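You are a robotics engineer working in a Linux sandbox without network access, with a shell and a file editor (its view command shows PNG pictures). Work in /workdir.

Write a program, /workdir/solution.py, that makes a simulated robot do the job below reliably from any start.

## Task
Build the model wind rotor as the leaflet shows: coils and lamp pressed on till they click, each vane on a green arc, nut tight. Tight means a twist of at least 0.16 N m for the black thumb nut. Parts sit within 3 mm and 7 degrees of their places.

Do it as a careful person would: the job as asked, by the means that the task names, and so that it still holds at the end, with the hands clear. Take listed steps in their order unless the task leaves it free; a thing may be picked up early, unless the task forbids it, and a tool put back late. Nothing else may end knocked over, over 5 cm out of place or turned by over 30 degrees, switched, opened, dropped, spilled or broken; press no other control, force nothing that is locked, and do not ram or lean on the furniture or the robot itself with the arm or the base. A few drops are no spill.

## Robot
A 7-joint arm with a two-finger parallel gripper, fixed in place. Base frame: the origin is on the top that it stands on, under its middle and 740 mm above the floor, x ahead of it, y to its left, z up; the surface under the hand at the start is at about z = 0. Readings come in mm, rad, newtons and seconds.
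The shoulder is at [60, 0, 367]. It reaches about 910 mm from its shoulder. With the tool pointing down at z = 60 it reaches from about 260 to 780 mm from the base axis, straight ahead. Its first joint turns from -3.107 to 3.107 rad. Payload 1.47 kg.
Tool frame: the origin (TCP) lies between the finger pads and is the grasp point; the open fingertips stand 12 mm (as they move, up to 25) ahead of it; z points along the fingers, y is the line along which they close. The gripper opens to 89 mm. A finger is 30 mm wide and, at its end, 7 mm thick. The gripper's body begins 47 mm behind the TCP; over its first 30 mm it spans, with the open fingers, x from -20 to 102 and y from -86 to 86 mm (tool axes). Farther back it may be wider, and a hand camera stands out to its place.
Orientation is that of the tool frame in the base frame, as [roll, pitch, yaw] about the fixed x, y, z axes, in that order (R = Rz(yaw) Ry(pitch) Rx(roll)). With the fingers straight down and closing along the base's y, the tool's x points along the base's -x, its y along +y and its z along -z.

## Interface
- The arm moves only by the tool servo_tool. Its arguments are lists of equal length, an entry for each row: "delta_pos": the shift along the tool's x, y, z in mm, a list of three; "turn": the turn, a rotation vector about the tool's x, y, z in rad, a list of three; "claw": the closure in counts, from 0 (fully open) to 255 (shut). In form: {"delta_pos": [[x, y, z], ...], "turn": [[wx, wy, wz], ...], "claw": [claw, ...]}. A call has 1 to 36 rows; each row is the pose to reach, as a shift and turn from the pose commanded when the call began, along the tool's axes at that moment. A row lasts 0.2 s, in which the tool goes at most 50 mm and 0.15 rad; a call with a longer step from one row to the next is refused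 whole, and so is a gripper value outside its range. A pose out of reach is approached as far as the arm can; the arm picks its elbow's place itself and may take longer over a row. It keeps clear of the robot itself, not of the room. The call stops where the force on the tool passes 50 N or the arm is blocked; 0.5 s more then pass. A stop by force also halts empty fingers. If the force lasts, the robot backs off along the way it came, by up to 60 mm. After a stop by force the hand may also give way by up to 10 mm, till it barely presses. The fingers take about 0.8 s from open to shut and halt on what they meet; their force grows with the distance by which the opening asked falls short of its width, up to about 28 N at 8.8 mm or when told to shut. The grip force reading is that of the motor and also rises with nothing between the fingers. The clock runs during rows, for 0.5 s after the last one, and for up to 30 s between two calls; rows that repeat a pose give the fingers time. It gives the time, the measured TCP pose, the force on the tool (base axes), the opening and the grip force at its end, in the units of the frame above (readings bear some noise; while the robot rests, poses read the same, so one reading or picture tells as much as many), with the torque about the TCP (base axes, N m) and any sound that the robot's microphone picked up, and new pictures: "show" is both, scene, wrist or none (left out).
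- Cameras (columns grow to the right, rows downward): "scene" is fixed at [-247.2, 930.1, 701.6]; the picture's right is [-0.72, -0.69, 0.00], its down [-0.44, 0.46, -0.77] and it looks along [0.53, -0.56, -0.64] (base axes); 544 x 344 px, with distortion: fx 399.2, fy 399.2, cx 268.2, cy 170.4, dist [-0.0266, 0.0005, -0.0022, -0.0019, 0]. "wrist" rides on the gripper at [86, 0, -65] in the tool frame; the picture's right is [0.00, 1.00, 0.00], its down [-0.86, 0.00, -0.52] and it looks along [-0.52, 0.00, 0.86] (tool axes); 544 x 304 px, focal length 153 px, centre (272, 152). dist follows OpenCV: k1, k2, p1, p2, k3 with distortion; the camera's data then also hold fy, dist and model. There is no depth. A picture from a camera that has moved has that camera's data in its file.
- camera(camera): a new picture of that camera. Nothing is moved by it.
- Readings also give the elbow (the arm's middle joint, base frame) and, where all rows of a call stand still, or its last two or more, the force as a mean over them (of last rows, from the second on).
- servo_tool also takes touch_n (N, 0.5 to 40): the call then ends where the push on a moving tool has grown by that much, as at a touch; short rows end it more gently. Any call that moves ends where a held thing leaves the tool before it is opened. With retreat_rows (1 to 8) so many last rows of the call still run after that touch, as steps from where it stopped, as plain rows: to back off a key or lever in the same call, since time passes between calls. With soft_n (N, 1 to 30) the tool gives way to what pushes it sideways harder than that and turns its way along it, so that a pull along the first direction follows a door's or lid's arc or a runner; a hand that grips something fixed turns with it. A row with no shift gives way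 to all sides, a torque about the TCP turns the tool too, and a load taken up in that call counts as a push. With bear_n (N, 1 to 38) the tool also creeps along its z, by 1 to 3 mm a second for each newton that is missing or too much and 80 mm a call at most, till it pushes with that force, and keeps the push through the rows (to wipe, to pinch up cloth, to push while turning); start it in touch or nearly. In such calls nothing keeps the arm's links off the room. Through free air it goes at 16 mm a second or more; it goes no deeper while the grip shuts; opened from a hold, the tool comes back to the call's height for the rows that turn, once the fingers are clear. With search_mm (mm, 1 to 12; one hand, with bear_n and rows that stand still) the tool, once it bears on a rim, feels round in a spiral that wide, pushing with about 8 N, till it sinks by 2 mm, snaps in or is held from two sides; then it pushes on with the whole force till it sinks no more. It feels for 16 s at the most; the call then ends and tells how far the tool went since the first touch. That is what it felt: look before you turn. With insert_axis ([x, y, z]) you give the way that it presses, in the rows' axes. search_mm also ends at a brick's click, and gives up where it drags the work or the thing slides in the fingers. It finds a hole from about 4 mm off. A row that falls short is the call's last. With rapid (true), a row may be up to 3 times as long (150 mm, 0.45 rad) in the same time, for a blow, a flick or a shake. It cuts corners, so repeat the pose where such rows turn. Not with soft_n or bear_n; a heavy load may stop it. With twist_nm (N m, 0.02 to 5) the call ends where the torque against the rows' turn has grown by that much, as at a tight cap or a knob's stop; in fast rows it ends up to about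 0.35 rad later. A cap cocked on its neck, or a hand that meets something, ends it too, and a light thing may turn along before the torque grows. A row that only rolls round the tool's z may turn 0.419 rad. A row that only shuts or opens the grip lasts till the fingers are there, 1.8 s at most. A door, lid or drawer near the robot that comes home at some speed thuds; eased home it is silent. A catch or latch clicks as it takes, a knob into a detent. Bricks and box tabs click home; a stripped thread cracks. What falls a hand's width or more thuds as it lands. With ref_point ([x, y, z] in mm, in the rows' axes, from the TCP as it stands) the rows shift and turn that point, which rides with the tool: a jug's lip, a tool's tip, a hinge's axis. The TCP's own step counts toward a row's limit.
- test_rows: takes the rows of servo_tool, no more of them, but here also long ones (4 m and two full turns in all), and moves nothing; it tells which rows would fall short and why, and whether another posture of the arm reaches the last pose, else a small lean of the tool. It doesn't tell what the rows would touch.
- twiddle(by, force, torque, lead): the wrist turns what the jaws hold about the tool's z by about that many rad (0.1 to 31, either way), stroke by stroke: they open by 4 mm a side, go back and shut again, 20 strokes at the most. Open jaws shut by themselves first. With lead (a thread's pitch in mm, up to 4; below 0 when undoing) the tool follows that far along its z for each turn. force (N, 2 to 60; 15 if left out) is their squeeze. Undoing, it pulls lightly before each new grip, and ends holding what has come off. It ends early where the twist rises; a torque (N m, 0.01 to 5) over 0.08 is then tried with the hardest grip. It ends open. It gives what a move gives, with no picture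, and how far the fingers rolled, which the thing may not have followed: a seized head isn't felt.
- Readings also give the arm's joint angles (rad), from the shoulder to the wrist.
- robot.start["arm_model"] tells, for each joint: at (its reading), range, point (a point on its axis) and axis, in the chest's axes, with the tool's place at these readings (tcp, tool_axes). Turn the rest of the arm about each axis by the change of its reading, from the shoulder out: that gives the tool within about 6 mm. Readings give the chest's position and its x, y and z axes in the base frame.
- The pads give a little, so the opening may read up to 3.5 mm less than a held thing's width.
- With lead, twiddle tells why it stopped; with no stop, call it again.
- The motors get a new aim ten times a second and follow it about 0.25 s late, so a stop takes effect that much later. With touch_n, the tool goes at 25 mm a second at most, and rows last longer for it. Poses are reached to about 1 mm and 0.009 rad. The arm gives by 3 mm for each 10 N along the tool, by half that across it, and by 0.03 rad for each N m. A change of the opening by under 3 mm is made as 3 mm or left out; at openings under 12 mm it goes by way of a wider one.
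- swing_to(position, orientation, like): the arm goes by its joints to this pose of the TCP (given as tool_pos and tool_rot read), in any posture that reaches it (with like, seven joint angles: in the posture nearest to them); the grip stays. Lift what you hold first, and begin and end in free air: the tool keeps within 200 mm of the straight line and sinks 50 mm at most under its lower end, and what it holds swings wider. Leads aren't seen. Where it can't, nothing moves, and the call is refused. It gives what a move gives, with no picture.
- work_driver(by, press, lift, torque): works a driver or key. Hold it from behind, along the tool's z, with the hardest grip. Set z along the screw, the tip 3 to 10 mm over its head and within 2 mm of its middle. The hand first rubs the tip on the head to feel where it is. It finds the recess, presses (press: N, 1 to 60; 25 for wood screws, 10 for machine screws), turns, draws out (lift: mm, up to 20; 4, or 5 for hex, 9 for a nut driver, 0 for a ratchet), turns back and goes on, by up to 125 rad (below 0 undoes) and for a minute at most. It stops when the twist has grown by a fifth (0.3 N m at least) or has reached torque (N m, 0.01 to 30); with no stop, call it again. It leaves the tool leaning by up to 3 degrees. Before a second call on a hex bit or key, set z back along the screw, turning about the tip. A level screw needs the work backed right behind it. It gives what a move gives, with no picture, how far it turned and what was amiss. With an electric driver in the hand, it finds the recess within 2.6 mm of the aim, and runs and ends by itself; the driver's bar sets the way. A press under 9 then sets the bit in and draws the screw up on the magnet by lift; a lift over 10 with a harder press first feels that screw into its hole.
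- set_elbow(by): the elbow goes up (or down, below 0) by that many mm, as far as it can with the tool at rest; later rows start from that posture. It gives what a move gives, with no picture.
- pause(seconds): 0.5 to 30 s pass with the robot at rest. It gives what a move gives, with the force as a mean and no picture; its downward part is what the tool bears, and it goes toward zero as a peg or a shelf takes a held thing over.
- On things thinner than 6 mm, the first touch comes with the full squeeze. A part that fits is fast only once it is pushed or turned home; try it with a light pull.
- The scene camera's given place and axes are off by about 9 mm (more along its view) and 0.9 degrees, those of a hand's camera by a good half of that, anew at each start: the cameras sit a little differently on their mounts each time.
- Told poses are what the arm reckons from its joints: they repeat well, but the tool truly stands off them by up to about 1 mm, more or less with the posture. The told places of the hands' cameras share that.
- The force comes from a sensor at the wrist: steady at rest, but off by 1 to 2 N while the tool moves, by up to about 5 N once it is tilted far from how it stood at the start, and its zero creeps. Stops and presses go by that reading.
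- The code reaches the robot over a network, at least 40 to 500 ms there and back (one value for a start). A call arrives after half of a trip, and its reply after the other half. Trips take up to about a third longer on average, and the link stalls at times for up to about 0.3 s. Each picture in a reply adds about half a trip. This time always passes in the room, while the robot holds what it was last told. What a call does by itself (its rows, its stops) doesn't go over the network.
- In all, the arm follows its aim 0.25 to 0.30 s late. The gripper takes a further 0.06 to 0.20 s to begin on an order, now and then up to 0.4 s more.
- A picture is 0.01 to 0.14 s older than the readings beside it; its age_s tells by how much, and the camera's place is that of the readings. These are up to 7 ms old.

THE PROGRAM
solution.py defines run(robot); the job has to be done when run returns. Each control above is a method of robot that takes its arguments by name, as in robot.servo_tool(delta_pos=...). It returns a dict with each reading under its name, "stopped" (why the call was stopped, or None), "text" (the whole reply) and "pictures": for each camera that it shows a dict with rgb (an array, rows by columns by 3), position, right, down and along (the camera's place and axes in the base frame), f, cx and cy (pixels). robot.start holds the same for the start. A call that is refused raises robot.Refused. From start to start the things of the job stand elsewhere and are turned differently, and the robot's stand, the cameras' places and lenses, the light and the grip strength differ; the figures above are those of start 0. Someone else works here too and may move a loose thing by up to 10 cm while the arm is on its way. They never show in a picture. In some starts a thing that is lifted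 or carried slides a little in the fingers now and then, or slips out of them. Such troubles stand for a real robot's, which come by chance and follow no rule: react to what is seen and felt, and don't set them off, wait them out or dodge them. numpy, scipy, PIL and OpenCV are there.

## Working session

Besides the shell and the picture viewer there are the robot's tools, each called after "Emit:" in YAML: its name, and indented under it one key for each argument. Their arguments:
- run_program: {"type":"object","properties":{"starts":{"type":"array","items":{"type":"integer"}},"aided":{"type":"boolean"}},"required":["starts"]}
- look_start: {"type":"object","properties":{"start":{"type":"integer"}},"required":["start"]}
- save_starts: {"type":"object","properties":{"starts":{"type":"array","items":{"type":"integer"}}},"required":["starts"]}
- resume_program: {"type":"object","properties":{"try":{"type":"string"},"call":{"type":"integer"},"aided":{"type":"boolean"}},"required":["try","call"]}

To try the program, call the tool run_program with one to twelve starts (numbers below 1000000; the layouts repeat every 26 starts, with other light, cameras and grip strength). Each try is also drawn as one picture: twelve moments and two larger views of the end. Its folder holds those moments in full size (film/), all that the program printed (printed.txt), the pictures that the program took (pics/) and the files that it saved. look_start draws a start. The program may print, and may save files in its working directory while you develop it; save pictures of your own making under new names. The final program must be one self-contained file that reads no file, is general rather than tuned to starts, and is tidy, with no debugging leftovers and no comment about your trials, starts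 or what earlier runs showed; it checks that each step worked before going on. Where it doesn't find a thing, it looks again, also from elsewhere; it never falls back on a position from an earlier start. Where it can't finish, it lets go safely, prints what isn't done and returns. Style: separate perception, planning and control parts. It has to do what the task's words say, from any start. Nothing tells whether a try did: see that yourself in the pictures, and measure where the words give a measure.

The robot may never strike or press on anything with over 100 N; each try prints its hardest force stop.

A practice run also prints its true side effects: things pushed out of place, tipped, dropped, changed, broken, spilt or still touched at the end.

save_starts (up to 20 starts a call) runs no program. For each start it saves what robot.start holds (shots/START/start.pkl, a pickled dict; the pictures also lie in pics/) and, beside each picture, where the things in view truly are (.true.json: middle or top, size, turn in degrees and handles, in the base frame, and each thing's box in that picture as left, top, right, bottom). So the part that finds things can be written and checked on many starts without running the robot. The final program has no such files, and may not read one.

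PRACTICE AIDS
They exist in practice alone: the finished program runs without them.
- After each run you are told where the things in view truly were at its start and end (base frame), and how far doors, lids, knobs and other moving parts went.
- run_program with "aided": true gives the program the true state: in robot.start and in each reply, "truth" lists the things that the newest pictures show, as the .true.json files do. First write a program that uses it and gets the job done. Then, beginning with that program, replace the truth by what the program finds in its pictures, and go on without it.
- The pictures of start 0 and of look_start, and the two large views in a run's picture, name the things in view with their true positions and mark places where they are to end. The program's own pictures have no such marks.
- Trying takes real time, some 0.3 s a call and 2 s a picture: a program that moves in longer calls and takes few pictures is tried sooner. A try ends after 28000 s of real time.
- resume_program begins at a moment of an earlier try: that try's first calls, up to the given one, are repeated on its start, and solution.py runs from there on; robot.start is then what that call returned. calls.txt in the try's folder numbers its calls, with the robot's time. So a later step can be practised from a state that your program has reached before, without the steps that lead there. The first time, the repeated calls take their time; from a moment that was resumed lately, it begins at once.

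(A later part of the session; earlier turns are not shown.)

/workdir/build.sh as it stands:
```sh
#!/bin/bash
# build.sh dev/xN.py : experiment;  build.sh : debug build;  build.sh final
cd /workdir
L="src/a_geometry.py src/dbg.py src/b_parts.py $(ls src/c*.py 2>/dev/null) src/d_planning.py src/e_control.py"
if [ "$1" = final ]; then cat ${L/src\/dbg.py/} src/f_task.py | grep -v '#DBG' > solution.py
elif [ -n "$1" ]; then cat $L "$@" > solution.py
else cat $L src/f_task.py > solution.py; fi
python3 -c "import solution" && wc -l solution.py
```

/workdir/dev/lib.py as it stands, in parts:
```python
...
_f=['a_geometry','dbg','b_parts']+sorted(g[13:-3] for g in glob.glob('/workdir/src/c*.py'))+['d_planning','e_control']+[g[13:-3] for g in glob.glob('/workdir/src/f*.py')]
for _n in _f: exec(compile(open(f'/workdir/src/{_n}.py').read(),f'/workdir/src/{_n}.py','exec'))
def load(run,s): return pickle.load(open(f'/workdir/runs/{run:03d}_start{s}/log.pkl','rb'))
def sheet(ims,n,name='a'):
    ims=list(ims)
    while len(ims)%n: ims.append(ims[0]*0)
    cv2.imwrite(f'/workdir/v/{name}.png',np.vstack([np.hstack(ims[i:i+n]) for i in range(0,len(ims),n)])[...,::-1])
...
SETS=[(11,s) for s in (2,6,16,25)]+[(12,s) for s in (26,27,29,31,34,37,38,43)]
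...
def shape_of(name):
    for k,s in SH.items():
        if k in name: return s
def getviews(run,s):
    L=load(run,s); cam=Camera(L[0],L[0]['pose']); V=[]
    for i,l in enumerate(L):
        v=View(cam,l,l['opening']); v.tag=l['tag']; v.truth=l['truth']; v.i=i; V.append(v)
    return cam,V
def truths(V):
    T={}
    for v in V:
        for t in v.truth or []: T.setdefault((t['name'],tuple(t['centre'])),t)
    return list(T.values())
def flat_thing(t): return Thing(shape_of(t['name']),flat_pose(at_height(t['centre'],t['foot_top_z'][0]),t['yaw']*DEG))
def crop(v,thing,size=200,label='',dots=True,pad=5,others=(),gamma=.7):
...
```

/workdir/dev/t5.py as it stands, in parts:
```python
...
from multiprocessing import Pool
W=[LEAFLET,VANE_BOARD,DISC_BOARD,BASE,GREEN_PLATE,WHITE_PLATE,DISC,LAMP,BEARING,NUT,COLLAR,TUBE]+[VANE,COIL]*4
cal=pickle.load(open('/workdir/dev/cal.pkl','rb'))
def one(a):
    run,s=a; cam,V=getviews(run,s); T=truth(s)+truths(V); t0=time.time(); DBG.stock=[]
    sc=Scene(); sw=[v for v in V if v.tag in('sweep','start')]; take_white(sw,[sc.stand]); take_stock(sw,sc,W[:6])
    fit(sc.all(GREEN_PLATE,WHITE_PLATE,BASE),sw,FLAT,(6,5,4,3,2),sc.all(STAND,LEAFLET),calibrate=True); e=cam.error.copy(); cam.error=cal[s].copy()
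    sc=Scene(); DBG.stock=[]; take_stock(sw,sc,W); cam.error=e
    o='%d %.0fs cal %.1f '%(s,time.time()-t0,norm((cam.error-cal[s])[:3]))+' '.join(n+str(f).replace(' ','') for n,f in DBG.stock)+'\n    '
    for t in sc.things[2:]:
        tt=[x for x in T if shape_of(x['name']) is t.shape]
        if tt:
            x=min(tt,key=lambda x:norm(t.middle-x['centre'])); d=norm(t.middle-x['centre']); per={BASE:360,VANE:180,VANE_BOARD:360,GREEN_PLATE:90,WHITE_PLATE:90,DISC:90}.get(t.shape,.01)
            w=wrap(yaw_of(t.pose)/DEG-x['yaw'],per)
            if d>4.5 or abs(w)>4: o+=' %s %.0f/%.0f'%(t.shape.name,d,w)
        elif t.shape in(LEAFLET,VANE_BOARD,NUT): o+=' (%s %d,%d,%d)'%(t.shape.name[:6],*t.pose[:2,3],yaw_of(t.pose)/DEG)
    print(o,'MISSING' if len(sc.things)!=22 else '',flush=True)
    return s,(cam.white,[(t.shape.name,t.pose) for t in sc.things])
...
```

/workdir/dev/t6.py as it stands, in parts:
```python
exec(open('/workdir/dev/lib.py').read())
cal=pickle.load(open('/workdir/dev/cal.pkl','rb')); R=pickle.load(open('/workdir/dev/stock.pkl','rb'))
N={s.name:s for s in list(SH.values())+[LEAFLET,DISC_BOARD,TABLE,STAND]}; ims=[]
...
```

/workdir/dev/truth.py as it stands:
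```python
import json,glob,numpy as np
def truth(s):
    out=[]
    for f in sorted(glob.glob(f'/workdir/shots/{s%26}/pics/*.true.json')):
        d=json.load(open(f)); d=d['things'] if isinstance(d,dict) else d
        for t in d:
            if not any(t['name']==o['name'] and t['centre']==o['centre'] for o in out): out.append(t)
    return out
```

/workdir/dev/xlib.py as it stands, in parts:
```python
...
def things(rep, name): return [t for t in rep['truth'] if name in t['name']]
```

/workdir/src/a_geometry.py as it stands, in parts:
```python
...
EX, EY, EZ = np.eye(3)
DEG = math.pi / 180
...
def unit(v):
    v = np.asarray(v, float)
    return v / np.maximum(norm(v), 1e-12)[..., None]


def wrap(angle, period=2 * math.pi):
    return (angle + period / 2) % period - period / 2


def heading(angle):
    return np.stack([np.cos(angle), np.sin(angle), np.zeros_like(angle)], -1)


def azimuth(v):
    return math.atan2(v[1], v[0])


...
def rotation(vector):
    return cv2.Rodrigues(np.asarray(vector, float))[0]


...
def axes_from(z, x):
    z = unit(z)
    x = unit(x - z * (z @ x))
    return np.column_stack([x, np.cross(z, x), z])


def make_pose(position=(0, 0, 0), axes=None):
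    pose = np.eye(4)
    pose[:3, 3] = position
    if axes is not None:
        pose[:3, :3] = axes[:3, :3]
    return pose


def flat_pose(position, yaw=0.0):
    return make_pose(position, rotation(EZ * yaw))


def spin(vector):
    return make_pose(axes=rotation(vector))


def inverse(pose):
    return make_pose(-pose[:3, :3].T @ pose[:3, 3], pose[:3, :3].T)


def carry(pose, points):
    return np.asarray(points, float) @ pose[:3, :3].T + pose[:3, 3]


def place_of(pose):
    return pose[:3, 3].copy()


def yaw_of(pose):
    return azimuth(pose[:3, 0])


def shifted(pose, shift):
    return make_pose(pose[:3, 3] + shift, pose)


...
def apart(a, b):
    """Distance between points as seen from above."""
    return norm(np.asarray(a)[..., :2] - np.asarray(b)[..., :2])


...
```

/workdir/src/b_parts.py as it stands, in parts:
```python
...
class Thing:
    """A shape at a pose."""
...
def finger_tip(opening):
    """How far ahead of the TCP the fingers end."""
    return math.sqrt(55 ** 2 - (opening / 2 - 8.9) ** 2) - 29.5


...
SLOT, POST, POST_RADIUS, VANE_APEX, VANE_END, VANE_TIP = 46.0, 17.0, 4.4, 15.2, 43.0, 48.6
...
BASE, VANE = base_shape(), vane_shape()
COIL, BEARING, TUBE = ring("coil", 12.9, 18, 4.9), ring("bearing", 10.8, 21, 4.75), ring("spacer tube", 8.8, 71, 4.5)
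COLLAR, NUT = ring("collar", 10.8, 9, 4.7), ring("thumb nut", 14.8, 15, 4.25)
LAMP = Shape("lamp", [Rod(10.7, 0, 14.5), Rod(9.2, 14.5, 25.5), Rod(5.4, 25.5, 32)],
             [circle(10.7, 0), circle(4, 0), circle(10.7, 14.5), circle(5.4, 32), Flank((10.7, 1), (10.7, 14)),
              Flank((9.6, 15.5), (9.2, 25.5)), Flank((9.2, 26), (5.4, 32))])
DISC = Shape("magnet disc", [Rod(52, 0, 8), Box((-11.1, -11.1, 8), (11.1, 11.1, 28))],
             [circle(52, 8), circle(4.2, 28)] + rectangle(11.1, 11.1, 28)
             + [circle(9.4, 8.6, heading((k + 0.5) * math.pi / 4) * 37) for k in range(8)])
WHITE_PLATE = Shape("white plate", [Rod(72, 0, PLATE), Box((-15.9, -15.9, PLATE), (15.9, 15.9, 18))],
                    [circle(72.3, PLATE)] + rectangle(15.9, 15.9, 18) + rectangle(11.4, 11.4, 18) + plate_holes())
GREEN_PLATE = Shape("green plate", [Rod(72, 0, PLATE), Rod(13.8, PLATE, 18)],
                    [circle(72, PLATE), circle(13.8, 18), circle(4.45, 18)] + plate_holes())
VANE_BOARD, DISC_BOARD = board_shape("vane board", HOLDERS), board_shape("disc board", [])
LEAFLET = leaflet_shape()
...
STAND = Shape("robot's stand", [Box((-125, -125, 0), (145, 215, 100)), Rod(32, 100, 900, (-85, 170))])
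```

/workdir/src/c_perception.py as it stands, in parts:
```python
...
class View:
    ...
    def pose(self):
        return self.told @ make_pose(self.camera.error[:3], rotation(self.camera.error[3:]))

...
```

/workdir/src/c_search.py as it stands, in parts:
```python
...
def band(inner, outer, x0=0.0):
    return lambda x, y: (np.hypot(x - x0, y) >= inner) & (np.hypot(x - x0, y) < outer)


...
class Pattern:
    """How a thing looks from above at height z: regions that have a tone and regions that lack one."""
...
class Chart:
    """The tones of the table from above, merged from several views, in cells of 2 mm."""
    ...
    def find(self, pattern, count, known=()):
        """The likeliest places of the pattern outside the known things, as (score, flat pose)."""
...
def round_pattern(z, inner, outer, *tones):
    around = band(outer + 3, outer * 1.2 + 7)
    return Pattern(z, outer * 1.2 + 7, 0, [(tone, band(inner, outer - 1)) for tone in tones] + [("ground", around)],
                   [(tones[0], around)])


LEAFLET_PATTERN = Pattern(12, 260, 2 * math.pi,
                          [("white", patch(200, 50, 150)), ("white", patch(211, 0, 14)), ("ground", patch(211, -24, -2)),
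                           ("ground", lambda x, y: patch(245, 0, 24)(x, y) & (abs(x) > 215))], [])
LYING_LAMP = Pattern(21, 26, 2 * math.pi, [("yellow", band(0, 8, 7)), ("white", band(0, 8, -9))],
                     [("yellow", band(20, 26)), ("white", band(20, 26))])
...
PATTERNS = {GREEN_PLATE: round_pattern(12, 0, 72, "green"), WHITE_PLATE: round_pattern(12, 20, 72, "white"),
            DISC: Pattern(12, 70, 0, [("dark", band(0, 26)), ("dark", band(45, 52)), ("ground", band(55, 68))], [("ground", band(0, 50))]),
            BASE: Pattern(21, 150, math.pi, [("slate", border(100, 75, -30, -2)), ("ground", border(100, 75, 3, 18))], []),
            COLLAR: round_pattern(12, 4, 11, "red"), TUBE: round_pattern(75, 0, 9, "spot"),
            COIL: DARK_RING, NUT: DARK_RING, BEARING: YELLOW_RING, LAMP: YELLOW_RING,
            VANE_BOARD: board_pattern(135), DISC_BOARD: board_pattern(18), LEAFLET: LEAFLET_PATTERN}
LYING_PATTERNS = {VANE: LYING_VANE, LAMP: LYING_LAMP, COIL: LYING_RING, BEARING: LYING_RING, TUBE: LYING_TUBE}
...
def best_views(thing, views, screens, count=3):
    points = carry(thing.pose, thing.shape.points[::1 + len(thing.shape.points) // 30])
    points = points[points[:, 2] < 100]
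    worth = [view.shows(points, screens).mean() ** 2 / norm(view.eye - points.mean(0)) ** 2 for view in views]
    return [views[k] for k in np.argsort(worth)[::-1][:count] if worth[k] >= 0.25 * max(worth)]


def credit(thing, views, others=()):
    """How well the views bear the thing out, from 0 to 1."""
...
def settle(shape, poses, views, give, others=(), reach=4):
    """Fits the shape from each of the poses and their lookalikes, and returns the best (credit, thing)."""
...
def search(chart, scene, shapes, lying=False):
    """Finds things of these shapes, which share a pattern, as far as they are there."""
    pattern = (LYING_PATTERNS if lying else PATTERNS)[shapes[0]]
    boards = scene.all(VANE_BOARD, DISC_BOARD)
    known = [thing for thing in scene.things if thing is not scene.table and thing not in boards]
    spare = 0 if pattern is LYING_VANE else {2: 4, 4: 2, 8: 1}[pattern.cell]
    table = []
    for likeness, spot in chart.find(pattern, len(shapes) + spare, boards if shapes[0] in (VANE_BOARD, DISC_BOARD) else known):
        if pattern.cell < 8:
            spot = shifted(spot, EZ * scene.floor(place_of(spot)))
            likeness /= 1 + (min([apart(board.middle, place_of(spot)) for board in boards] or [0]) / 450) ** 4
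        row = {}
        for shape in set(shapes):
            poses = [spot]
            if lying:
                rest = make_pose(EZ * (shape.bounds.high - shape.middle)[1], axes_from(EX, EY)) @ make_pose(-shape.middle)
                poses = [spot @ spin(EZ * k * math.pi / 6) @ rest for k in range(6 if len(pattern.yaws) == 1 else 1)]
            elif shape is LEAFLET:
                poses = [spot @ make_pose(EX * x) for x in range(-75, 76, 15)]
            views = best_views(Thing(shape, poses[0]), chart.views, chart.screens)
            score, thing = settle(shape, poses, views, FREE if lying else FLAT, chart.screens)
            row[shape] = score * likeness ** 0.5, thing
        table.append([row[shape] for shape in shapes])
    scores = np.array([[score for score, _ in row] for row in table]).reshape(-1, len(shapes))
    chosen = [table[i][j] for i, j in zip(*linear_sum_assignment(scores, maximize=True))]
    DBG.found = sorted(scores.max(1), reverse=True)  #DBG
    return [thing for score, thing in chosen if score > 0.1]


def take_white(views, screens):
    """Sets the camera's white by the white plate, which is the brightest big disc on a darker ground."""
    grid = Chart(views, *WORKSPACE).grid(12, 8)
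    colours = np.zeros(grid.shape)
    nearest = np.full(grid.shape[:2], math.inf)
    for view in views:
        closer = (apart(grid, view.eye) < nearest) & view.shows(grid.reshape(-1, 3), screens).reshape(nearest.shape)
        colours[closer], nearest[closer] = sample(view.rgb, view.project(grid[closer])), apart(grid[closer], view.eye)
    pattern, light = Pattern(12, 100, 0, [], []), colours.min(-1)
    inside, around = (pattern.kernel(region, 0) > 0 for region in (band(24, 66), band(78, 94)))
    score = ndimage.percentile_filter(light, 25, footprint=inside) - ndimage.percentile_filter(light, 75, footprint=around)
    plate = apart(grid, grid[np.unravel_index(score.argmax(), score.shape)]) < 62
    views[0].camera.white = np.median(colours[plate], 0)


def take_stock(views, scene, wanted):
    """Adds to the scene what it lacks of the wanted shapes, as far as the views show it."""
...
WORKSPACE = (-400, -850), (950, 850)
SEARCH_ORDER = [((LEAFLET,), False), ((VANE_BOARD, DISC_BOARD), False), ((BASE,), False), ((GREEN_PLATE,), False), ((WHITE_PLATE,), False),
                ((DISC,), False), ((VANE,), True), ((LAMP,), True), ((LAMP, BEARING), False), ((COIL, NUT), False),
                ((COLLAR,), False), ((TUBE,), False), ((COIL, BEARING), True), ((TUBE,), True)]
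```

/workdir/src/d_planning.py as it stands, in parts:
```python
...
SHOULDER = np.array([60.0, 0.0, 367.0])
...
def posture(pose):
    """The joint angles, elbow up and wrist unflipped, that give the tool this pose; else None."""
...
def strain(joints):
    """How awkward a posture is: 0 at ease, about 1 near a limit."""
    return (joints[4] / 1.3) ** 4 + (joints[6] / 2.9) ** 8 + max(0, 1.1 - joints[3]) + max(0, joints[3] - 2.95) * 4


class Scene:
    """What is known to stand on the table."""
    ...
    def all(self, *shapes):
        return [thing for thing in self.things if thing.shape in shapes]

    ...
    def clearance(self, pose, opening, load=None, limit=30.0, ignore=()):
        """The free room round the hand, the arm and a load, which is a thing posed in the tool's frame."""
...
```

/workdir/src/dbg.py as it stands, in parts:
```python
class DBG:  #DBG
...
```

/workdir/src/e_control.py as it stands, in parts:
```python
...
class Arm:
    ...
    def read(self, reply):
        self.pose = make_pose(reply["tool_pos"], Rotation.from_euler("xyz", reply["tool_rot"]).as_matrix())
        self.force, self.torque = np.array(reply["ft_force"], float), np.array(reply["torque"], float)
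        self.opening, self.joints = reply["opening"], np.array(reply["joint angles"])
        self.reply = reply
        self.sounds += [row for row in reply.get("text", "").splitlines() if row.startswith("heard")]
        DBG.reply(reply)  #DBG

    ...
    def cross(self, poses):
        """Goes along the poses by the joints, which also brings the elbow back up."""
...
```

View /workdir/start0/pics/000_scene.png

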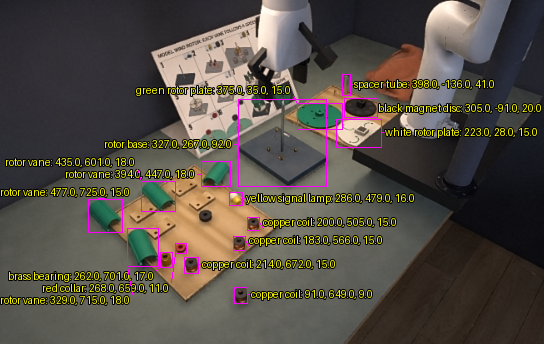

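```bash
cd /workdir && python3 - <<'E'
s=open('src/c_search.py').read()
s=s.replace('''((VANE_BOARD, DISC_BOARD), False), ((BASE,), False), ((GREEN_PLATE,), False), ((WHITE_PLATE,), False),
                ((DISC,), False), ''','''((VANE_BOARD,), False), ((DISC_BOARD,), False), ((BASE,), False),
                ((GREEN_PLATE,), False), ((WHITE_PLATE,), False), ((DISC,), False),
                ''')
open('src/c_search.py','w').write(s)
E
OMP_NUM_THREADS=1 python3 dev/t5.py; python3 -c "
import sys; sys.path.insert(0,'dev')
from truth import truth
for t in truth(10)[:40]:
    if any(k in t['name'] for k in ('vane','lamp','nut','base')): print(t)
"
```

```text
2 31s cal 1.9 lea[48,25] van[49,16] dis[47] bas[57,5] gre[52,7,6] whi[67,9,6] mag[37,4,3] van[68,64,53,52] lam[42] lam[55,9,8,7,5] coi[63,47,45,39,37,8,6,2,2] col[43] spa[29,21,16,11,9]
     (leafle 486,-11,-90) (vane b 315,293,-90) lamp 6/0 (thumb  228,129,0) 
6 31s cal 0.8 lea[46,27] van[38,18] dis[51] bas[74,4] gre[68,18,17] whi[69,4,3] mag[65,5,5] van[82,80,77,74] lam[55,3,3] lam[58,24,10,8,7] coi[62,60,58,57,56,8,7,6,4] col[68,9,6,3] spa[60,18,15,6,5]
     (leafle 550,-140,-134) (vane b 634,207,-135) lamp 5/-0 
16 28s cal 3.2 lea[48,25] van[44,24] dis[52] bas[60,14] gre[65,18,7] whi[77,10,9] mag[55,6,6] van[86,80,76,70] lam[] lam[53,49,12,10,8,8] coi[84,70,64,64,54,3,2,2,2] col[76,4] spa[42,31,27,18,12]
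     (leafle 438,39,-89) (vane b 265,344,-89) 
25 28s cal 3.8 lea[25,12] van[49,19] dis[52] bas[68,5] gre[64,19,13] whi[78,13,7] mag[54,4,4] van[73,64,56,54] lam[18] lam[51,19,10,9,6] coi[64,60,57,51,49,11,11,9,5] col[71] spa[27,24,20,16,12]
     (leafle 489,-42,-89) (vane b 314,194,-89) spacer tube 869/-0 
26 28s cal 1.6 lea[61,1] van[45,17] dis[50] bas[68,5] gre[52,18,12] whi[66,4,3] mag[60,4,4] van[75,70,70,66] lam[55,16] lam[39,34,13,8,5] coi[50,49,48,48,44,14,10,9,4] col[54,7,4] spa[42,20,16,14,8]
     (leafle 482,219,-91) (vane b 314,595,-89) (thumb  294,561,0) 
27 29s cal 1.2 lea[56,28] van[54,24] dis[53] bas[62,11] gre[64,13,13] whi[76,14,6] mag[39,7,7] van[72,72,68,68] lam[64,9] lam[61,11,7,6,6] coi[60,59,54,53,51,9,6,5,5] col[62,4] spa[52,16,16,15,10]
     (leafle 493,75,-88) (vane b 315,345,-89) (thumb  437,228,0) 
29 29s cal 0.7 lea[48,5] van[50,20] dis[55,5] bas[69,2] gre[64,11,9] whi[77,16,4] mag[56,4,4] van[75,75,71,33] lam[61,8,5] lam[56,14,12,9,7] coi[70,65,55,44,31,11,8,6,3] col[66,4] spa[45,12,7,5,5]
     (leafle 487,41,-90) (vane b 314,346,-89) (thumb  436,199,0) 
31 28s cal 0.9 lea[49,6] van[45,15] dis[42] bas[62,2] gre[47,12,7] whi[67,9,3] mag[41,4,3] van[69,64,64,59] lam[59] lam[52,7,7,5,5] coi[51,50,46,42,40,5,5,3,2] col[46] spa[39,15,14,10,9]
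     (leafle 426,-36,-89) (vane b 264,345,-89) 
34 29s cal 1.8 lea[49,5] van[57,21] dis[59,4] bas[73,14] gre[64,19,13] whi[78,4,1] mag[62,5,2] van[71,50,49,46] lam[57,14,7] lam[54,27,15,9,8] coi[60,57,56,55,54,9,8,6,5] col[57,17,5] spa[44,20,14,4,2]
     (leafle 289,-488,-179) (vane b 595,-315,-179) vane 14/-0 vane 18/3 vane 6/-2 vane 6/2 (thumb  576,-298,0) 
37 29s cal 0.6 lea[10,6] van[58,20] dis[55,3] bas[74,6] gre[66,13,9] whi[78,4,3] mag[58,5,2] van[75,74,73,60] lam[74,5,5,4] lam[66,15,15,10,8] coi[61,58,58,57,52,11,10,10,7] col[65,5,4] spa[50,12,12,5,3]
     (leafle 450,-263,-145) (vane b 502,56,-134) (thumb  496,60,0) 
43 30s cal 1.4 lea[55,27] van[57,23] dis[54] bas[73,11] gre[68,13,13] whi[75,11,4] mag[55,6,5] van[73,61,51,50] lam[71,8] lam[61,17,10,7,5] coi[61,61,59,58,50,10,6,6,4] col[68,3] spa[55,21,13,13,11]
     (leafle 489,89,-89) (vane b 315,396,-89) (thumb  229,88,0) 
38 30s cal 1.3 lea[55,27] van[36,22] dis[47] bas[65,7] gre[58,10,7] whi[67,6,5] mag[43,5,5] van[71,69,66,63] lam[58] lam[56,9,9,6,6] coi[58,54,53,52,45,5,4,2,2] col[59,2] spa[41,11,8,8,5]
     (leafle 492,121,-89) (vane b 301,445,-89) (thumb  264,356,0) 
{'name': 'rotor base', 'centre': [273.0, 132.0, 92.0], 'size': [200.0, 150.0, 185.0], 'yaw': -86.0, 'tilt': 0, 'foot_top_z': [0.0, 185.0], 'box': [260, 107, 349, 196]}
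{'name': 'rotor vane', 'centre': [393.0, 601.0, 17.0], 'size': [44.0, 20.0, 97.0], 'yaw': 32.0, 'tilt': 82, 'foot_top_z': [-1.0, 35.0], 'box': [115, 220, 148, 261]}
{'name': 'rotor vane', 'centre': [422.0, 336.0, 18.0], 'size': [44.0, 20.0, 97.0], 'yaw': 90.0, 'tilt': 89, 'foot_top_z': [6.0, 29.0], 'box': [193, 160, 229, 186]}
{'name': 'rotor vane', 'centre': [374.0, 433.0, 20.0], 'size': [44.0, 20.0, 97.0], 'yaw': -150.0, 'tilt': 87, 'foot_top_z': [-1.0, 40.0], 'box': [179, 182, 208, 220]}
{'name': 'rotor vane', 'centre': [353.0, 299.0, 15.0], 'size': [44.0, 20.0, 97.0], 'yaw': -108.0, 'tilt': 90, 'foot_top_z': [-1.0, 31.0], 'box': [225, 165, 254, 193]}
{'name': 'yellow signal lamp', 'centre': [235.0, 266.0, 10.0], 'size': [22.0, 22.0, 33.0], 'yaw': -118.0, 'tilt': 94, 'foot_top_z': [-5.0, 25.0], 'box': [276, 187, 288, 201]}
```

```bash
cd /workdir && python3 - <<'E'
s=open('src/c_search.py').read()
a=s.index('LEAFLET_PATTERN = '); b=s.index('LYING_LAMP =')
s=s[:a]+s[b:]
s=s.replace(', LEAFLET: LEAFLET_PATTERN}','}')
s=s.replace('''            elif shape is LEAFLET:
                poses = [spot @ make_pose(EX * x) for x in range(-75, 76, 15)]
''','')
s=s.replace('((LEAFLET,), False), ','')
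s=s.replace('/ 450) ** 4','/ 380) ** 6')
s=s.replace('''def take_white(''','''def find_leaflet(views, scene):
    """Finds the leaflet, which stands behind the base and parallel to the boards."""
    base, board = scene.all(BASE)[0], scene.all(VANE_BOARD)[0]
    backward = (board.middle + base.middle - 2 * SHOULDER) @ board.pose[:3, 1] < 0
    bench = flat_pose(place_of(base.pose), yaw_of(board.pose) + math.pi * backward)
    poses = [bench @ make_pose((x, y, 0)) for x in range(-60, 61, 20) for y in range(100, 181, 10)]
    views = best_views(Thing(LEAFLET, poses[len(poses) // 2]), views, [scene.stand])
    return settle(LEAFLET, poses, views, FLAT * [1, 1, 1, 1, 1, 0.02], [scene.stand, base])[1]


def take_white(''')
open('src/c_search.py','w').write(s)
s=open('dev/t5.py').read()
s=s.replace("W=[LEAFLET,","W=[").replace("take_stock(sw,sc,W[:6])","take_stock(sw,sc,W[:3]); sc.things.append(find_leaflet(sw,sc)); take_stock(sw,sc,W[:5])")
s=s.replace("take_stock(sw,sc,W);","take_stock(sw,sc,W[:3]); L=find_leaflet(sw,sc); sc.things.append(L); take_stock(sw,sc,W); cl=credit(L,best_views(L,sw,[]));")
s=s.replace("' '.join(n+str(f).replace(' ','') for n,f in DBG.stock)+'\\n    '","' '.join(n+str(f[:3]).replace(' ','') for n,f in DBG.stock[:3]+DBG.stock[-1:])+' L%.2f'%cl+str(carry(inverse(L.pose),[t.middle for t in sc.things[2:5]])[:,:2].round().ravel())")
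s=s.replace("elif t.shape in(LEAFLET,VANE_BOARD,NUT)","elif 0")
open('dev/t5.py','w').write(s)
E
OMP_NUM_THREADS=1 python3 dev/t5.py
```

```text
2 29s cal 1.9 van[49,16] dis[47] bas[57,5] spa[29,21,16] L0.82[-305. -171.  261. -195.  -26. -129.] lamp 6/0 
6 29s cal 0.8 van[38,18] dis[51] bas[74,4] spa[60,18,15] L0.88[-305. -186.  316. -186.   26. -185.] lamp 5/-0 
16 28s cal 3.2 van[44,24] dis[52] bas[60,14] spa[43,31,27] L0.92[-306. -173.  307. -214.  -17. -181.] 
25 28s cal 3.9 van[49,19] dis[52] bas[68,5] spa[27,21,16] L0.19[-331.  -49.  301.  -72.   22.  -92.] lamp 454/0 spacer tube 869/-0 
26 26s cal 1.6 van[45,17] dis[50] bas[68,5] spa[42,20,16] L0.92[-372. -177.  247. -175.  -44. -157.] 
27 26s cal 1.2 van[54,24] dis[53] bas[62,11] spa[53,16,16] L0.91[-274. -172.  351. -198.   58. -186.] 
29 28s cal 0.7 van[50,20] dis[55,5] bas[69,2] spa[45,11,4] L0.88[-304. -174.  338. -177.   10. -138.] 
31 27s cal 0.9 van[45,15] dis[42] bas[62,2] spa[39,15,14] L0.90[-385. -155.  235. -191.  -79. -127.] 
34 27s cal 1.8 van[57,21] dis[59,4] bas[73,14] spa[45,21,14] L0.88[-306. -172.  333. -195.   29. -161.] vane 14/-0 vane 18/3 vane 6/-2 vane 6/2 
37 28s cal 0.6 van[58,20] dis[55,3] bas[74,6] spa[50,12,11] L0.89[-304. -173.  306. -187.   -3. -139.] 
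43 28s cal 1.4 van[57,23] dis[54] bas[73,11] spa[55,21,13] L0.91[-306. -173.  290. -201.    9. -114.] 
38 29s cal 1.3 van[36,22] dis[47] bas[65,7] spa[41,11,8] L0.85[-326. -188.  324. -211.  -12. -146.] 
```

```bash
cd /workdir && python3 - <<'E'
s=open('src/c_search.py').read()
a=s.index('def find_leaflet'); b=s.index('def take_white')
s=s[:a]+'''def find_leaflet(views, scene):
    """Finds the leaflet, which stands behind the gap between the boards and parallel to them."""
    boards = scene.all(VANE_BOARD, DISC_BOARD)
    gap = np.mean([place_of(board.pose) for board in boards], 0)
    bench = flat_pose(gap, yaw_of(boards[0].pose) + math.pi * ((gap - SHOULDER) @ boards[0].pose[:3, 1] < 0))
    poses = [bench @ make_pose((x, y, 0)) for x in range(-100, 101, 20) for y in range(150, 231, 10)]
    views = best_views(Thing(LEAFLET, poses[len(poses) // 2]), views, [scene.stand])
    return settle(LEAFLET, poses, views, FLAT * [1, 1, 1, 1, 1, 0.02], [scene.stand])[1]


'''+s[b:]
open('src/c_search.py','w').write(s)
E
cat > dev/t7.py <<'E'
exec(open('/workdir/dev/lib.py').read())
from truth import truth
W=[VANE_BOARD,DISC_BOARD,BASE,GREEN_PLATE,WHITE_PLATE,DISC,LAMP,BEARING,NUT,COLLAR,TUBE]+[VANE,COIL]*4
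cal=pickle.load(open('/workdir/dev/cal.pkl','rb'))
cam,V=getviews(11,25); cam.error=cal[25].copy(); sc=Scene(); sw=[v for v in V if v.tag in('sweep','start')]; take_white(sw,[sc.stand])
take_stock(sw,sc,W[:3]); L=find_leaflet(sw,sc); sc.things.append(L); print(credit(L,best_views(L,sw,[]))); take_stock(sw,sc,W); print(DBG.stock[-3:])
t=[t for t in truth(25) if 'tube' in t['name']][0]; print(t); th=flat_thing(t); f=sc.all(TUBE)[0]; print(f.middle)
ch=Chart(sw,*WORKSPACE,sc.all(STAND,LEAFLET)); print([(round(s,2),place_of(p)) for s,p in ch.find(PATTERNS[TUBE],6,[x for x in sc.things[1:] if x.shape not in (TUBE,VANE_BOARD,DISC_BOARD)])])
print(settle(TUBE,[th.pose],best_views(th,sw,[L]),FLAT)[0])
sheet([crop(v,x,200,pad=25) for x in (th,f) for v in (best_views(x,sw,[L])*3)[:3]],6)
E
OMP_NUM_THREADS=1 python3 dev/t7.py
```

```text
0.8997415320621013
[('coi', [65, 61, 58, 54, 49, 11, 11, 7, 2]), ('col', [71]), ('spa', [27, 24, 21, 16, 14])]
{'name': 'spacer tube', 'centre': [371.0, -538.0, 41.0], 'size': [18.0, 18.0, 71.0], 'yaw': 27.0, 'tilt': 0, 'foot_top_z': [6.0, 77.0], 'box': [277, 77, 282, 97]}
[255.06 323.49  41.5 ]
[(np.float32(0.42), array([ 433., -415.,    0.])), (np.float32(0.4), array([153., 301.,   0.])), (np.float32(0.39), array([253., 329.,   0.])), (np.float32(0.37), array([ 433., -445.,    0.])), (np.float32(0.37), array([349., 143.,   0.])), (np.float32(0.37), array([319., 155.,   0.]))]
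0.6660186361262252
```

View /workdir/v/a.png

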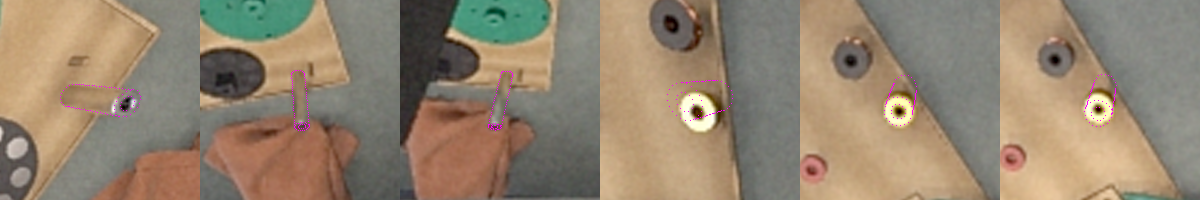

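```bash
cd /workdir && cat > dev/t7.py <<'E'
exec(open('/workdir/dev/lib.py').read())
from truth import truth
cal=pickle.load(open('/workdir/dev/cal.pkl','rb')); R=pickle.load(open('/workdir/dev/stock.pkl','rb'))
NM={v.name:v for v in list(globals().values()) if isinstance(v,Shape)}
P=[Pattern(75,18,0,[("spot",band(0,8))],[("spot",band(12,18))]),Pattern(75,18,0,[("spot",band(0,8)),("dark",band(0,4))],[("dark",band(12,18))]),Pattern(75,18,0,[("spot",band(0,8))]*2,[("ground",band(0,8)),("dark",band(12,18))])]
for run,s in SETS:
    cam,V=getviews(run,s); cam.error=cal[s].copy(); cam.white=R[s][0]; th=[Thing(NM[n],p) for n,p in R[s][1]]; sw=[v for v in V if v.tag in('sweep','start')]
    t=[t for t in truth(s) if 'tube' in t['name']][0]
    ch=Chart(sw,*WORKSPACE,[x for x in th if x.shape in(STAND,LEAFLET)]); o=[]
    for p in P:
        f=ch.find(p,30,[x for x in th[1:] if x.shape not in (TUBE,VANE_BOARD,DISC_BOARD)]); k=[i for i,(sc,q) in enumerate(f) if apart(place_of(q),t['centre'])<6]
        o.append((k[:1],[round(float(f[i][0]),2) for i in k[:1]+[0,1]]))
    print(s,o)
E
OMP_NUM_THREADS=1 python3 dev/t7.py
```

```text
2 [([29], [0.57, 0.79, 0.76]), ([], [0.82, 0.74]), ([], [1.0, 0.99])]Traceback (most recent call last):
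  File "/workdir/dev/t7.py", line 8, in <module>
    t=[t for t in truth(s) if 'tube' in t['name']][0]
      ~~~~~~~~~~~~~~~~~~~~~~~~~~~~~~~~~~~~~~~~~~~~^^^
IndexError: list index out of range
```

```bash
cd /workdir && python3 - <<'E'
s=open('dev/t7.py').read()
a=s.index('P=['); b=s.index('for run')
s=s[:a]+'P=[PATTERNS[TUBE],Pattern(75,18,0,[("spot",band(0,8))]*2+[("ground",band(12,18))],[("spot",band(12,18))]),Pattern(75,18,0,[("spot",band(0,8)),("ground",band(11,17))],[("spot",band(11,17)),("ground",band(0,7))])]\n'+s[b:]
s=s.replace("truth(s) if","truth(s)+truths(V) if").replace("find(p,30","find(p,50")
open('dev/t7.py','w').write(s)
E
OMP_NUM_THREADS=1 python3 dev/t7.py
```

```text
2 [([1], [0.56, 0.57, 0.56]), ([2], [0.34, 0.48, 0.43]), ([3], [0.27, 0.5, 0.48])]
6 [([0], [0.66, 0.66, 0.39]), ([0], [0.53, 0.53, 0.35]), ([0], [0.51, 0.51, 0.26])]
16 [([2], [0.53, 0.69, 0.61]), ([2], [0.36, 0.69, 0.59]), ([2], [0.37, 0.57, 0.55])]
25 [([6], [0.35, 0.39, 0.38]), ([5], [0.21, 0.29, 0.27]), ([0], [0.33, 0.33, 0.25])]
26 [([0], [0.65, 0.65, 0.49]), ([0], [0.51, 0.51, 0.42]), ([0], [0.59, 0.59, 0.28])]
27 [([1], [0.57, 0.58, 0.57]), ([1], [0.38, 0.47, 0.38]), ([1], [0.32, 0.51, 0.32])]
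29 [([0], [0.62, 0.62, 0.52]), ([0], [0.45, 0.45, 0.41]), ([0], [0.53, 0.53, 0.45])]
31 [([0], [0.51, 0.51, 0.46]), ([1], [0.34, 0.37, 0.34]), ([0], [0.44, 0.44, 0.23])]
34 [([0], [0.66, 0.66, 0.58]), ([0], [0.5, 0.5, 0.5]), ([0], [0.6, 0.6, 0.44])]
37 [([0], [0.67, 0.67, 0.64]), ([0], [0.5, 0.5, 0.5]), ([0], [0.6, 0.6, 0.38])]
38 [([0], [0.54, 0.54, 0.38]), ([0], [0.38, 0.38, 0.22]), ([0], [0.51, 0.51, 0.24])]
43 [([0], [0.7, 0.7, 0.54]), ([0], [0.53, 0.53, 0.43]), ([0], [0.5, 0.5, 0.42])]
```

```bash
cd /workdir && python3 - <<'E'
s=open('src/c_search.py').read()
s=s.replace(''' TUBE: round_pattern(75, 0, 9, "spot"),''','''
            TUBE: Pattern(75, 18, 0, [("spot", band(0, 8)), ("ground", band(11, 17))], [("ground", band(0, 7)), ("spot", band(11, 17))]),''')
s=s.replace("{2: 4, 4: 2, 8: 1}","{2: 7, 4: 2, 8: 1}")
open('src/c_search.py','w').write(s)
E
grep -n "TUBE: \|spare =" src/c_search.py
cat runs/010_start10/printed.txt | head -40 | cut -c1-260
```

```text
110:            TUBE: Pattern(75, 18, 0, [("spot", band(0, 8)), ("ground", band(11, 17))], [("ground", band(0, 7)), ("spot", band(11, 17))]),
113:LYING_PATTERNS = {VANE: LYING_VANE, LAMP: LYING_LAMP, COIL: LYING_RING, BEARING: LYING_RING, TUBE: LYING_TUBE}
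154:    spare = 0 if pattern is LYING_VANE else {2: 7, 4: 2, 8: 1}[pattern.cell]
{'stopped': None, 'text': 'would fall short: row 2 (row 2: the arm is stretched; short by 544.0 mm and 0.0 rad; no clear posture reaches the last pose from here)', 'would fall short': 'row 2 (row 2: the arm is stretched; short by 544.0 mm and 0.0 rad; no clear
{'stopped': None, 'text': 'every row is in reach', 'every row is in reach': '', 'truth': [{'name': 'rotor base', 'centre': [273.0, 132.0, 92.0], 'size': [200.0, 150.0, 185.0], 'yaw': -86.0, 'tilt': 0, 'foot_top_z': [0.0, 185.0]}, {'name': 'brass bearing', 'cen
lamp 0.0
  low [0.5 0.3 0.9] [-1.5, -0.7, 0.1] 33.1 
  grip [0.4 0.2 0.8] [-1.3, -0.7, 0.0] 20.4 
refused it found no way there; nothing moved
Traceback (most recent call last):
  File "solution.py", line 191, in run
    lamp(a); near(a)
    ~~~~^^^
  File "solution.py", line 147, in lamp
    travel(a, p, R); a.go(p + Z * 90, R); assert not lower(a, p + Z * 18, R, 6); a.snap('lamp_over'); lower(a, p + Z * 4, R)
    ~~~~~~^^^^^^^^^
  File "solution.py", line 103, in travel
    assert swing(a, [p[0], p[1], z], R)
           ~~~~~^^^^^^^^^^^^^^^^^^^^^^^
AssertionError
```

```bash
cd /workdir && cat > src/d_qgrips.py <<'E'


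# ======================================================================================
# Planning: grips, places and viewpoints
# ======================================================================================

def tool_down(position, side, lean=0.0):
    """The tool pointing down with its camera toward the heading side, and leaning that way."""
    return make_pose(position, axes_from(-heading(side) * math.sin(lean) - EZ * math.cos(lean), heading(side)))


class Grip:
    """The tool's pose in an upright part's frame, given by how far out and up a corner of the fingertips lies."""

    def __init__(self, width, lean, out, up, corner=15, side=0, cost=0.0):
        axes = tool_down((0, 0, 0), side * DEG, lean * DEG)
        self.pose = shifted(axes, heading(side * DEG) * out + EZ * up - carry(axes, (corner, 0, finger_tip(width))))
        self.width, self.cost = width, cost


def turns(count):
    return [spin(EZ * 2 * math.pi * k / count) for k in range(count)]


def alike(thing):
    """The poses at which a thing looks and fits as it does at its own."""
    if thing.shape is VANE:
        return [thing.pose, thing.pose @ spin(EY * math.pi)]
    if thing.shape in (DISC, WHITE_PLATE):
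        return [thing.pose @ turn for turn in turns(4)]
    poses = [thing.pose]
    if thing.shape not in (LAMP, GREEN_PLATE):
        poses.append(thing.pose @ make_pose(EZ * thing.shape.height, rotation(EX * math.pi)))
    if thing.upright:
        return [pose @ turn for pose in poses for turn in turns(24) if pose[2, 2] > 0]
    return [make_pose(place_of(pose), axes_from(pose[:3, 2], EZ)) for pose in poses]


PLAY = 10  # how much wider than a part the fingers open
CHORD_GRIPS = [Grip(43, lean, -depth, up, -15, side, abs(lean - 45) / 40 + 1.5 / depth + abs(up - 22) / 60)
               for lean in (45, 32, 56) for depth in (8, 3) for up in (22, 33, 10) for side in (90, -90)]
TOP_GRIPS = [Grip(20, 0, 0, VANE_END - 22, 0, side) for side in (0, 180)]
for top_grip in TOP_GRIPS:
    top_grip.pose[1, 3] = (VANE_APEX - POST_RADIUS) / 2
GRIPS = {LAMP: [Grip(21, 0, 15, 4), Grip(21, 35, 16, -2, cost=0.1), Grip(21, 45, 14, -3, cost=0.3)],
         COIL: [Grip(26, 20, 12, 2), Grip(26, 33, 14, 2, cost=0.2)],
         BEARING: [Grip(22, 33, 14, 5)], DISC: [Grip(22, 33, 15, 10.5)], WHITE_PLATE: [Grip(32, 33, 15, 7.5)],
         TUBE: [Grip(18, 33, 16, 40)], VANE: CHORD_GRIPS,
         GREEN_PLATE: [Grip(28, 0, 15, 7.5)], COLLAR: [Grip(22, 0, 15, 2)], NUT: [Grip(30, 0, 15, 3)]}


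def column(pose, heights):
    return [shifted(pose, EZ * height) for height in heights]


def approach(pose, distances):
    """Poses above a grasp, from which the open fingers pass the part on both sides."""
    way = unit(EZ - pose[:3, 1] * pose[2, 1])
    return [shifted(pose, way * distance) for distance in distances]


def effort(scene, poses, opening, ignore=()):
    """How tight and awkward these poses are for the hand and the arm; infinite where it won't do."""
    total = 0.0
    for pose in poses:
        room = scene.clearance(pose, opening, None, 20, ignore)
        if room < 0.3:
            return math.inf
        total += 3 / (room + 1) + strain(posture(pose))
    return total / len(poses)


def ranked(options):
    return sorted((option for option in options if option[0] < math.inf), key=lambda option: option[0])


def grasps(scene, thing, grip):
    """The tool's poses that take the thing with this grip, as (effort, pose), the best first."""
    poses = [pose @ grip.pose for pose in alike(thing)]
    return ranked((effort(scene, approach(pose, (0, 8, 25, 50)), grip.width + PLAY, [thing]), pose)
                  for pose in poses if pose[2, 2] < -0.3)


def placings(scene, thing, grip, targets, rise):
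    """The targets to which the gripped thing can be lowered from that high, as (effort, target), the best first."""
    heights = np.linspace(0, rise + 10, 3 + int(rise / 40))
    return ranked((effort(scene, column(target @ grip.pose, heights), grip.width + PLAY, [thing]), target)
                  for target in targets)
E
sed -i 's#src/d_planning.py src/e_control.py#$(ls src/d*.py src/e*.py)#' build.sh
python3 - <<'E'
s=open('dev/lib.py').read()
a=s.index("_f=["); b=s.index("for _n in")
s=s[:a]+"_f=['a_geometry','dbg']+sorted(g[13:-3] for g in glob.glob('/workdir/src/[b-z]_*.py'))\n"+s[b:]
open('dev/lib.py','w').write(s)
E
cat > dev/p1.py <<'E'
exec(open('/workdir/dev/lib.py').read())
from truth import truth
def layout(s):
    T=truth(s)
    for run,k in SETS:
        if k%26==s:
            for t in truths(getviews(run,k)[1]):
                if not any(t['name']==o['name'] and apart(t['centre'],o['centre'])<5 for o in T) and sum(o['name']==t['name'] for o in T)<(4 if 'coil' in t['name'] or 'vane' in t['name'] else 1): T.append(t)
    sc=Scene()
    for t in T:
        sh=shape_of(t['name'])
        if sh is None or sh is VANE_BOARD: continue
        if t['tilt']<20: sc.things.append(flat_thing(t))
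        elif sh is VANE:
            x=heading(t['yaw']*DEG); sc.things.append(Thing(sh,make_pose(np.array(t['centre'])-EZ*4,np.column_stack([x,EZ,np.cross(x,EZ)]))))
        else: print('   lying',t['name'],int(apart(t['centre'],SHOULDER)))
    return sc
if __name__=='__main__':
  for s in range(26):
    sc=layout(s); o=''
    for t in sc.things:
        if t.shape in GRIPS:
            e=min([g.cost+x[0] for g in GRIPS[t.shape] for x in grasps(sc,t,g)[:1]] or [99])
            if e>2.2:
                r=apart(t.middle,SHOULDER); o+=' %s r%d e%.1f'%(t.shape.name,r,e)
                if t.shape is VANE: o+=' ang%d'%abs(wrap(azimuth(t.pose[:3,2])-azimuth(t.middle-SHOULDER),math.pi)/DEG)
                o+=';'
    print(s,len(sc.things)-2,o)
E
OMP_NUM_THREADS=1 python3 dev/p1.py | tr '\n' '|' | sed 's/   lying yellow signal lamp/ L/g; s/| L/\n L/g'
```

```text
 L 529|0 15  vane r763 e99.0 ang85; vane r836 e99.0 ang61;
 L 377|1 15 
 L 453|2 15  collar r392 e99.0;
 L 255|3 15 
 L 252|4 15 
 L 306|5 16  collar r405 e99.0; thumb nut r157 e99.0;
 L 562|6 16 
 L 395|7 15 
 L 487|8 15  vane r565 e2.3 ang48;
 L 292|9 15 
 L 318|10 15  vane r418 e2.5 ang63;
 L 367|11 15 
 L 512|12 15 
 L 504|13 15 |14 16 
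 L 456|15 15 |16 17  vane r283 e99.0 ang44;
 L 435|17 15 
 L 463|18 15 
 L 280|19 15 
 L 536|20 15 
 L 396|21 15  vane r585 e2.3 ang35;
 L 389|22 15 
 L 397|23 15  vane r429 e99.0 ang20;
 L 426|24 15  vane r452 e99.0 ang19;
 L 421|25 16  vane r236 e99.0 ang6;|
```

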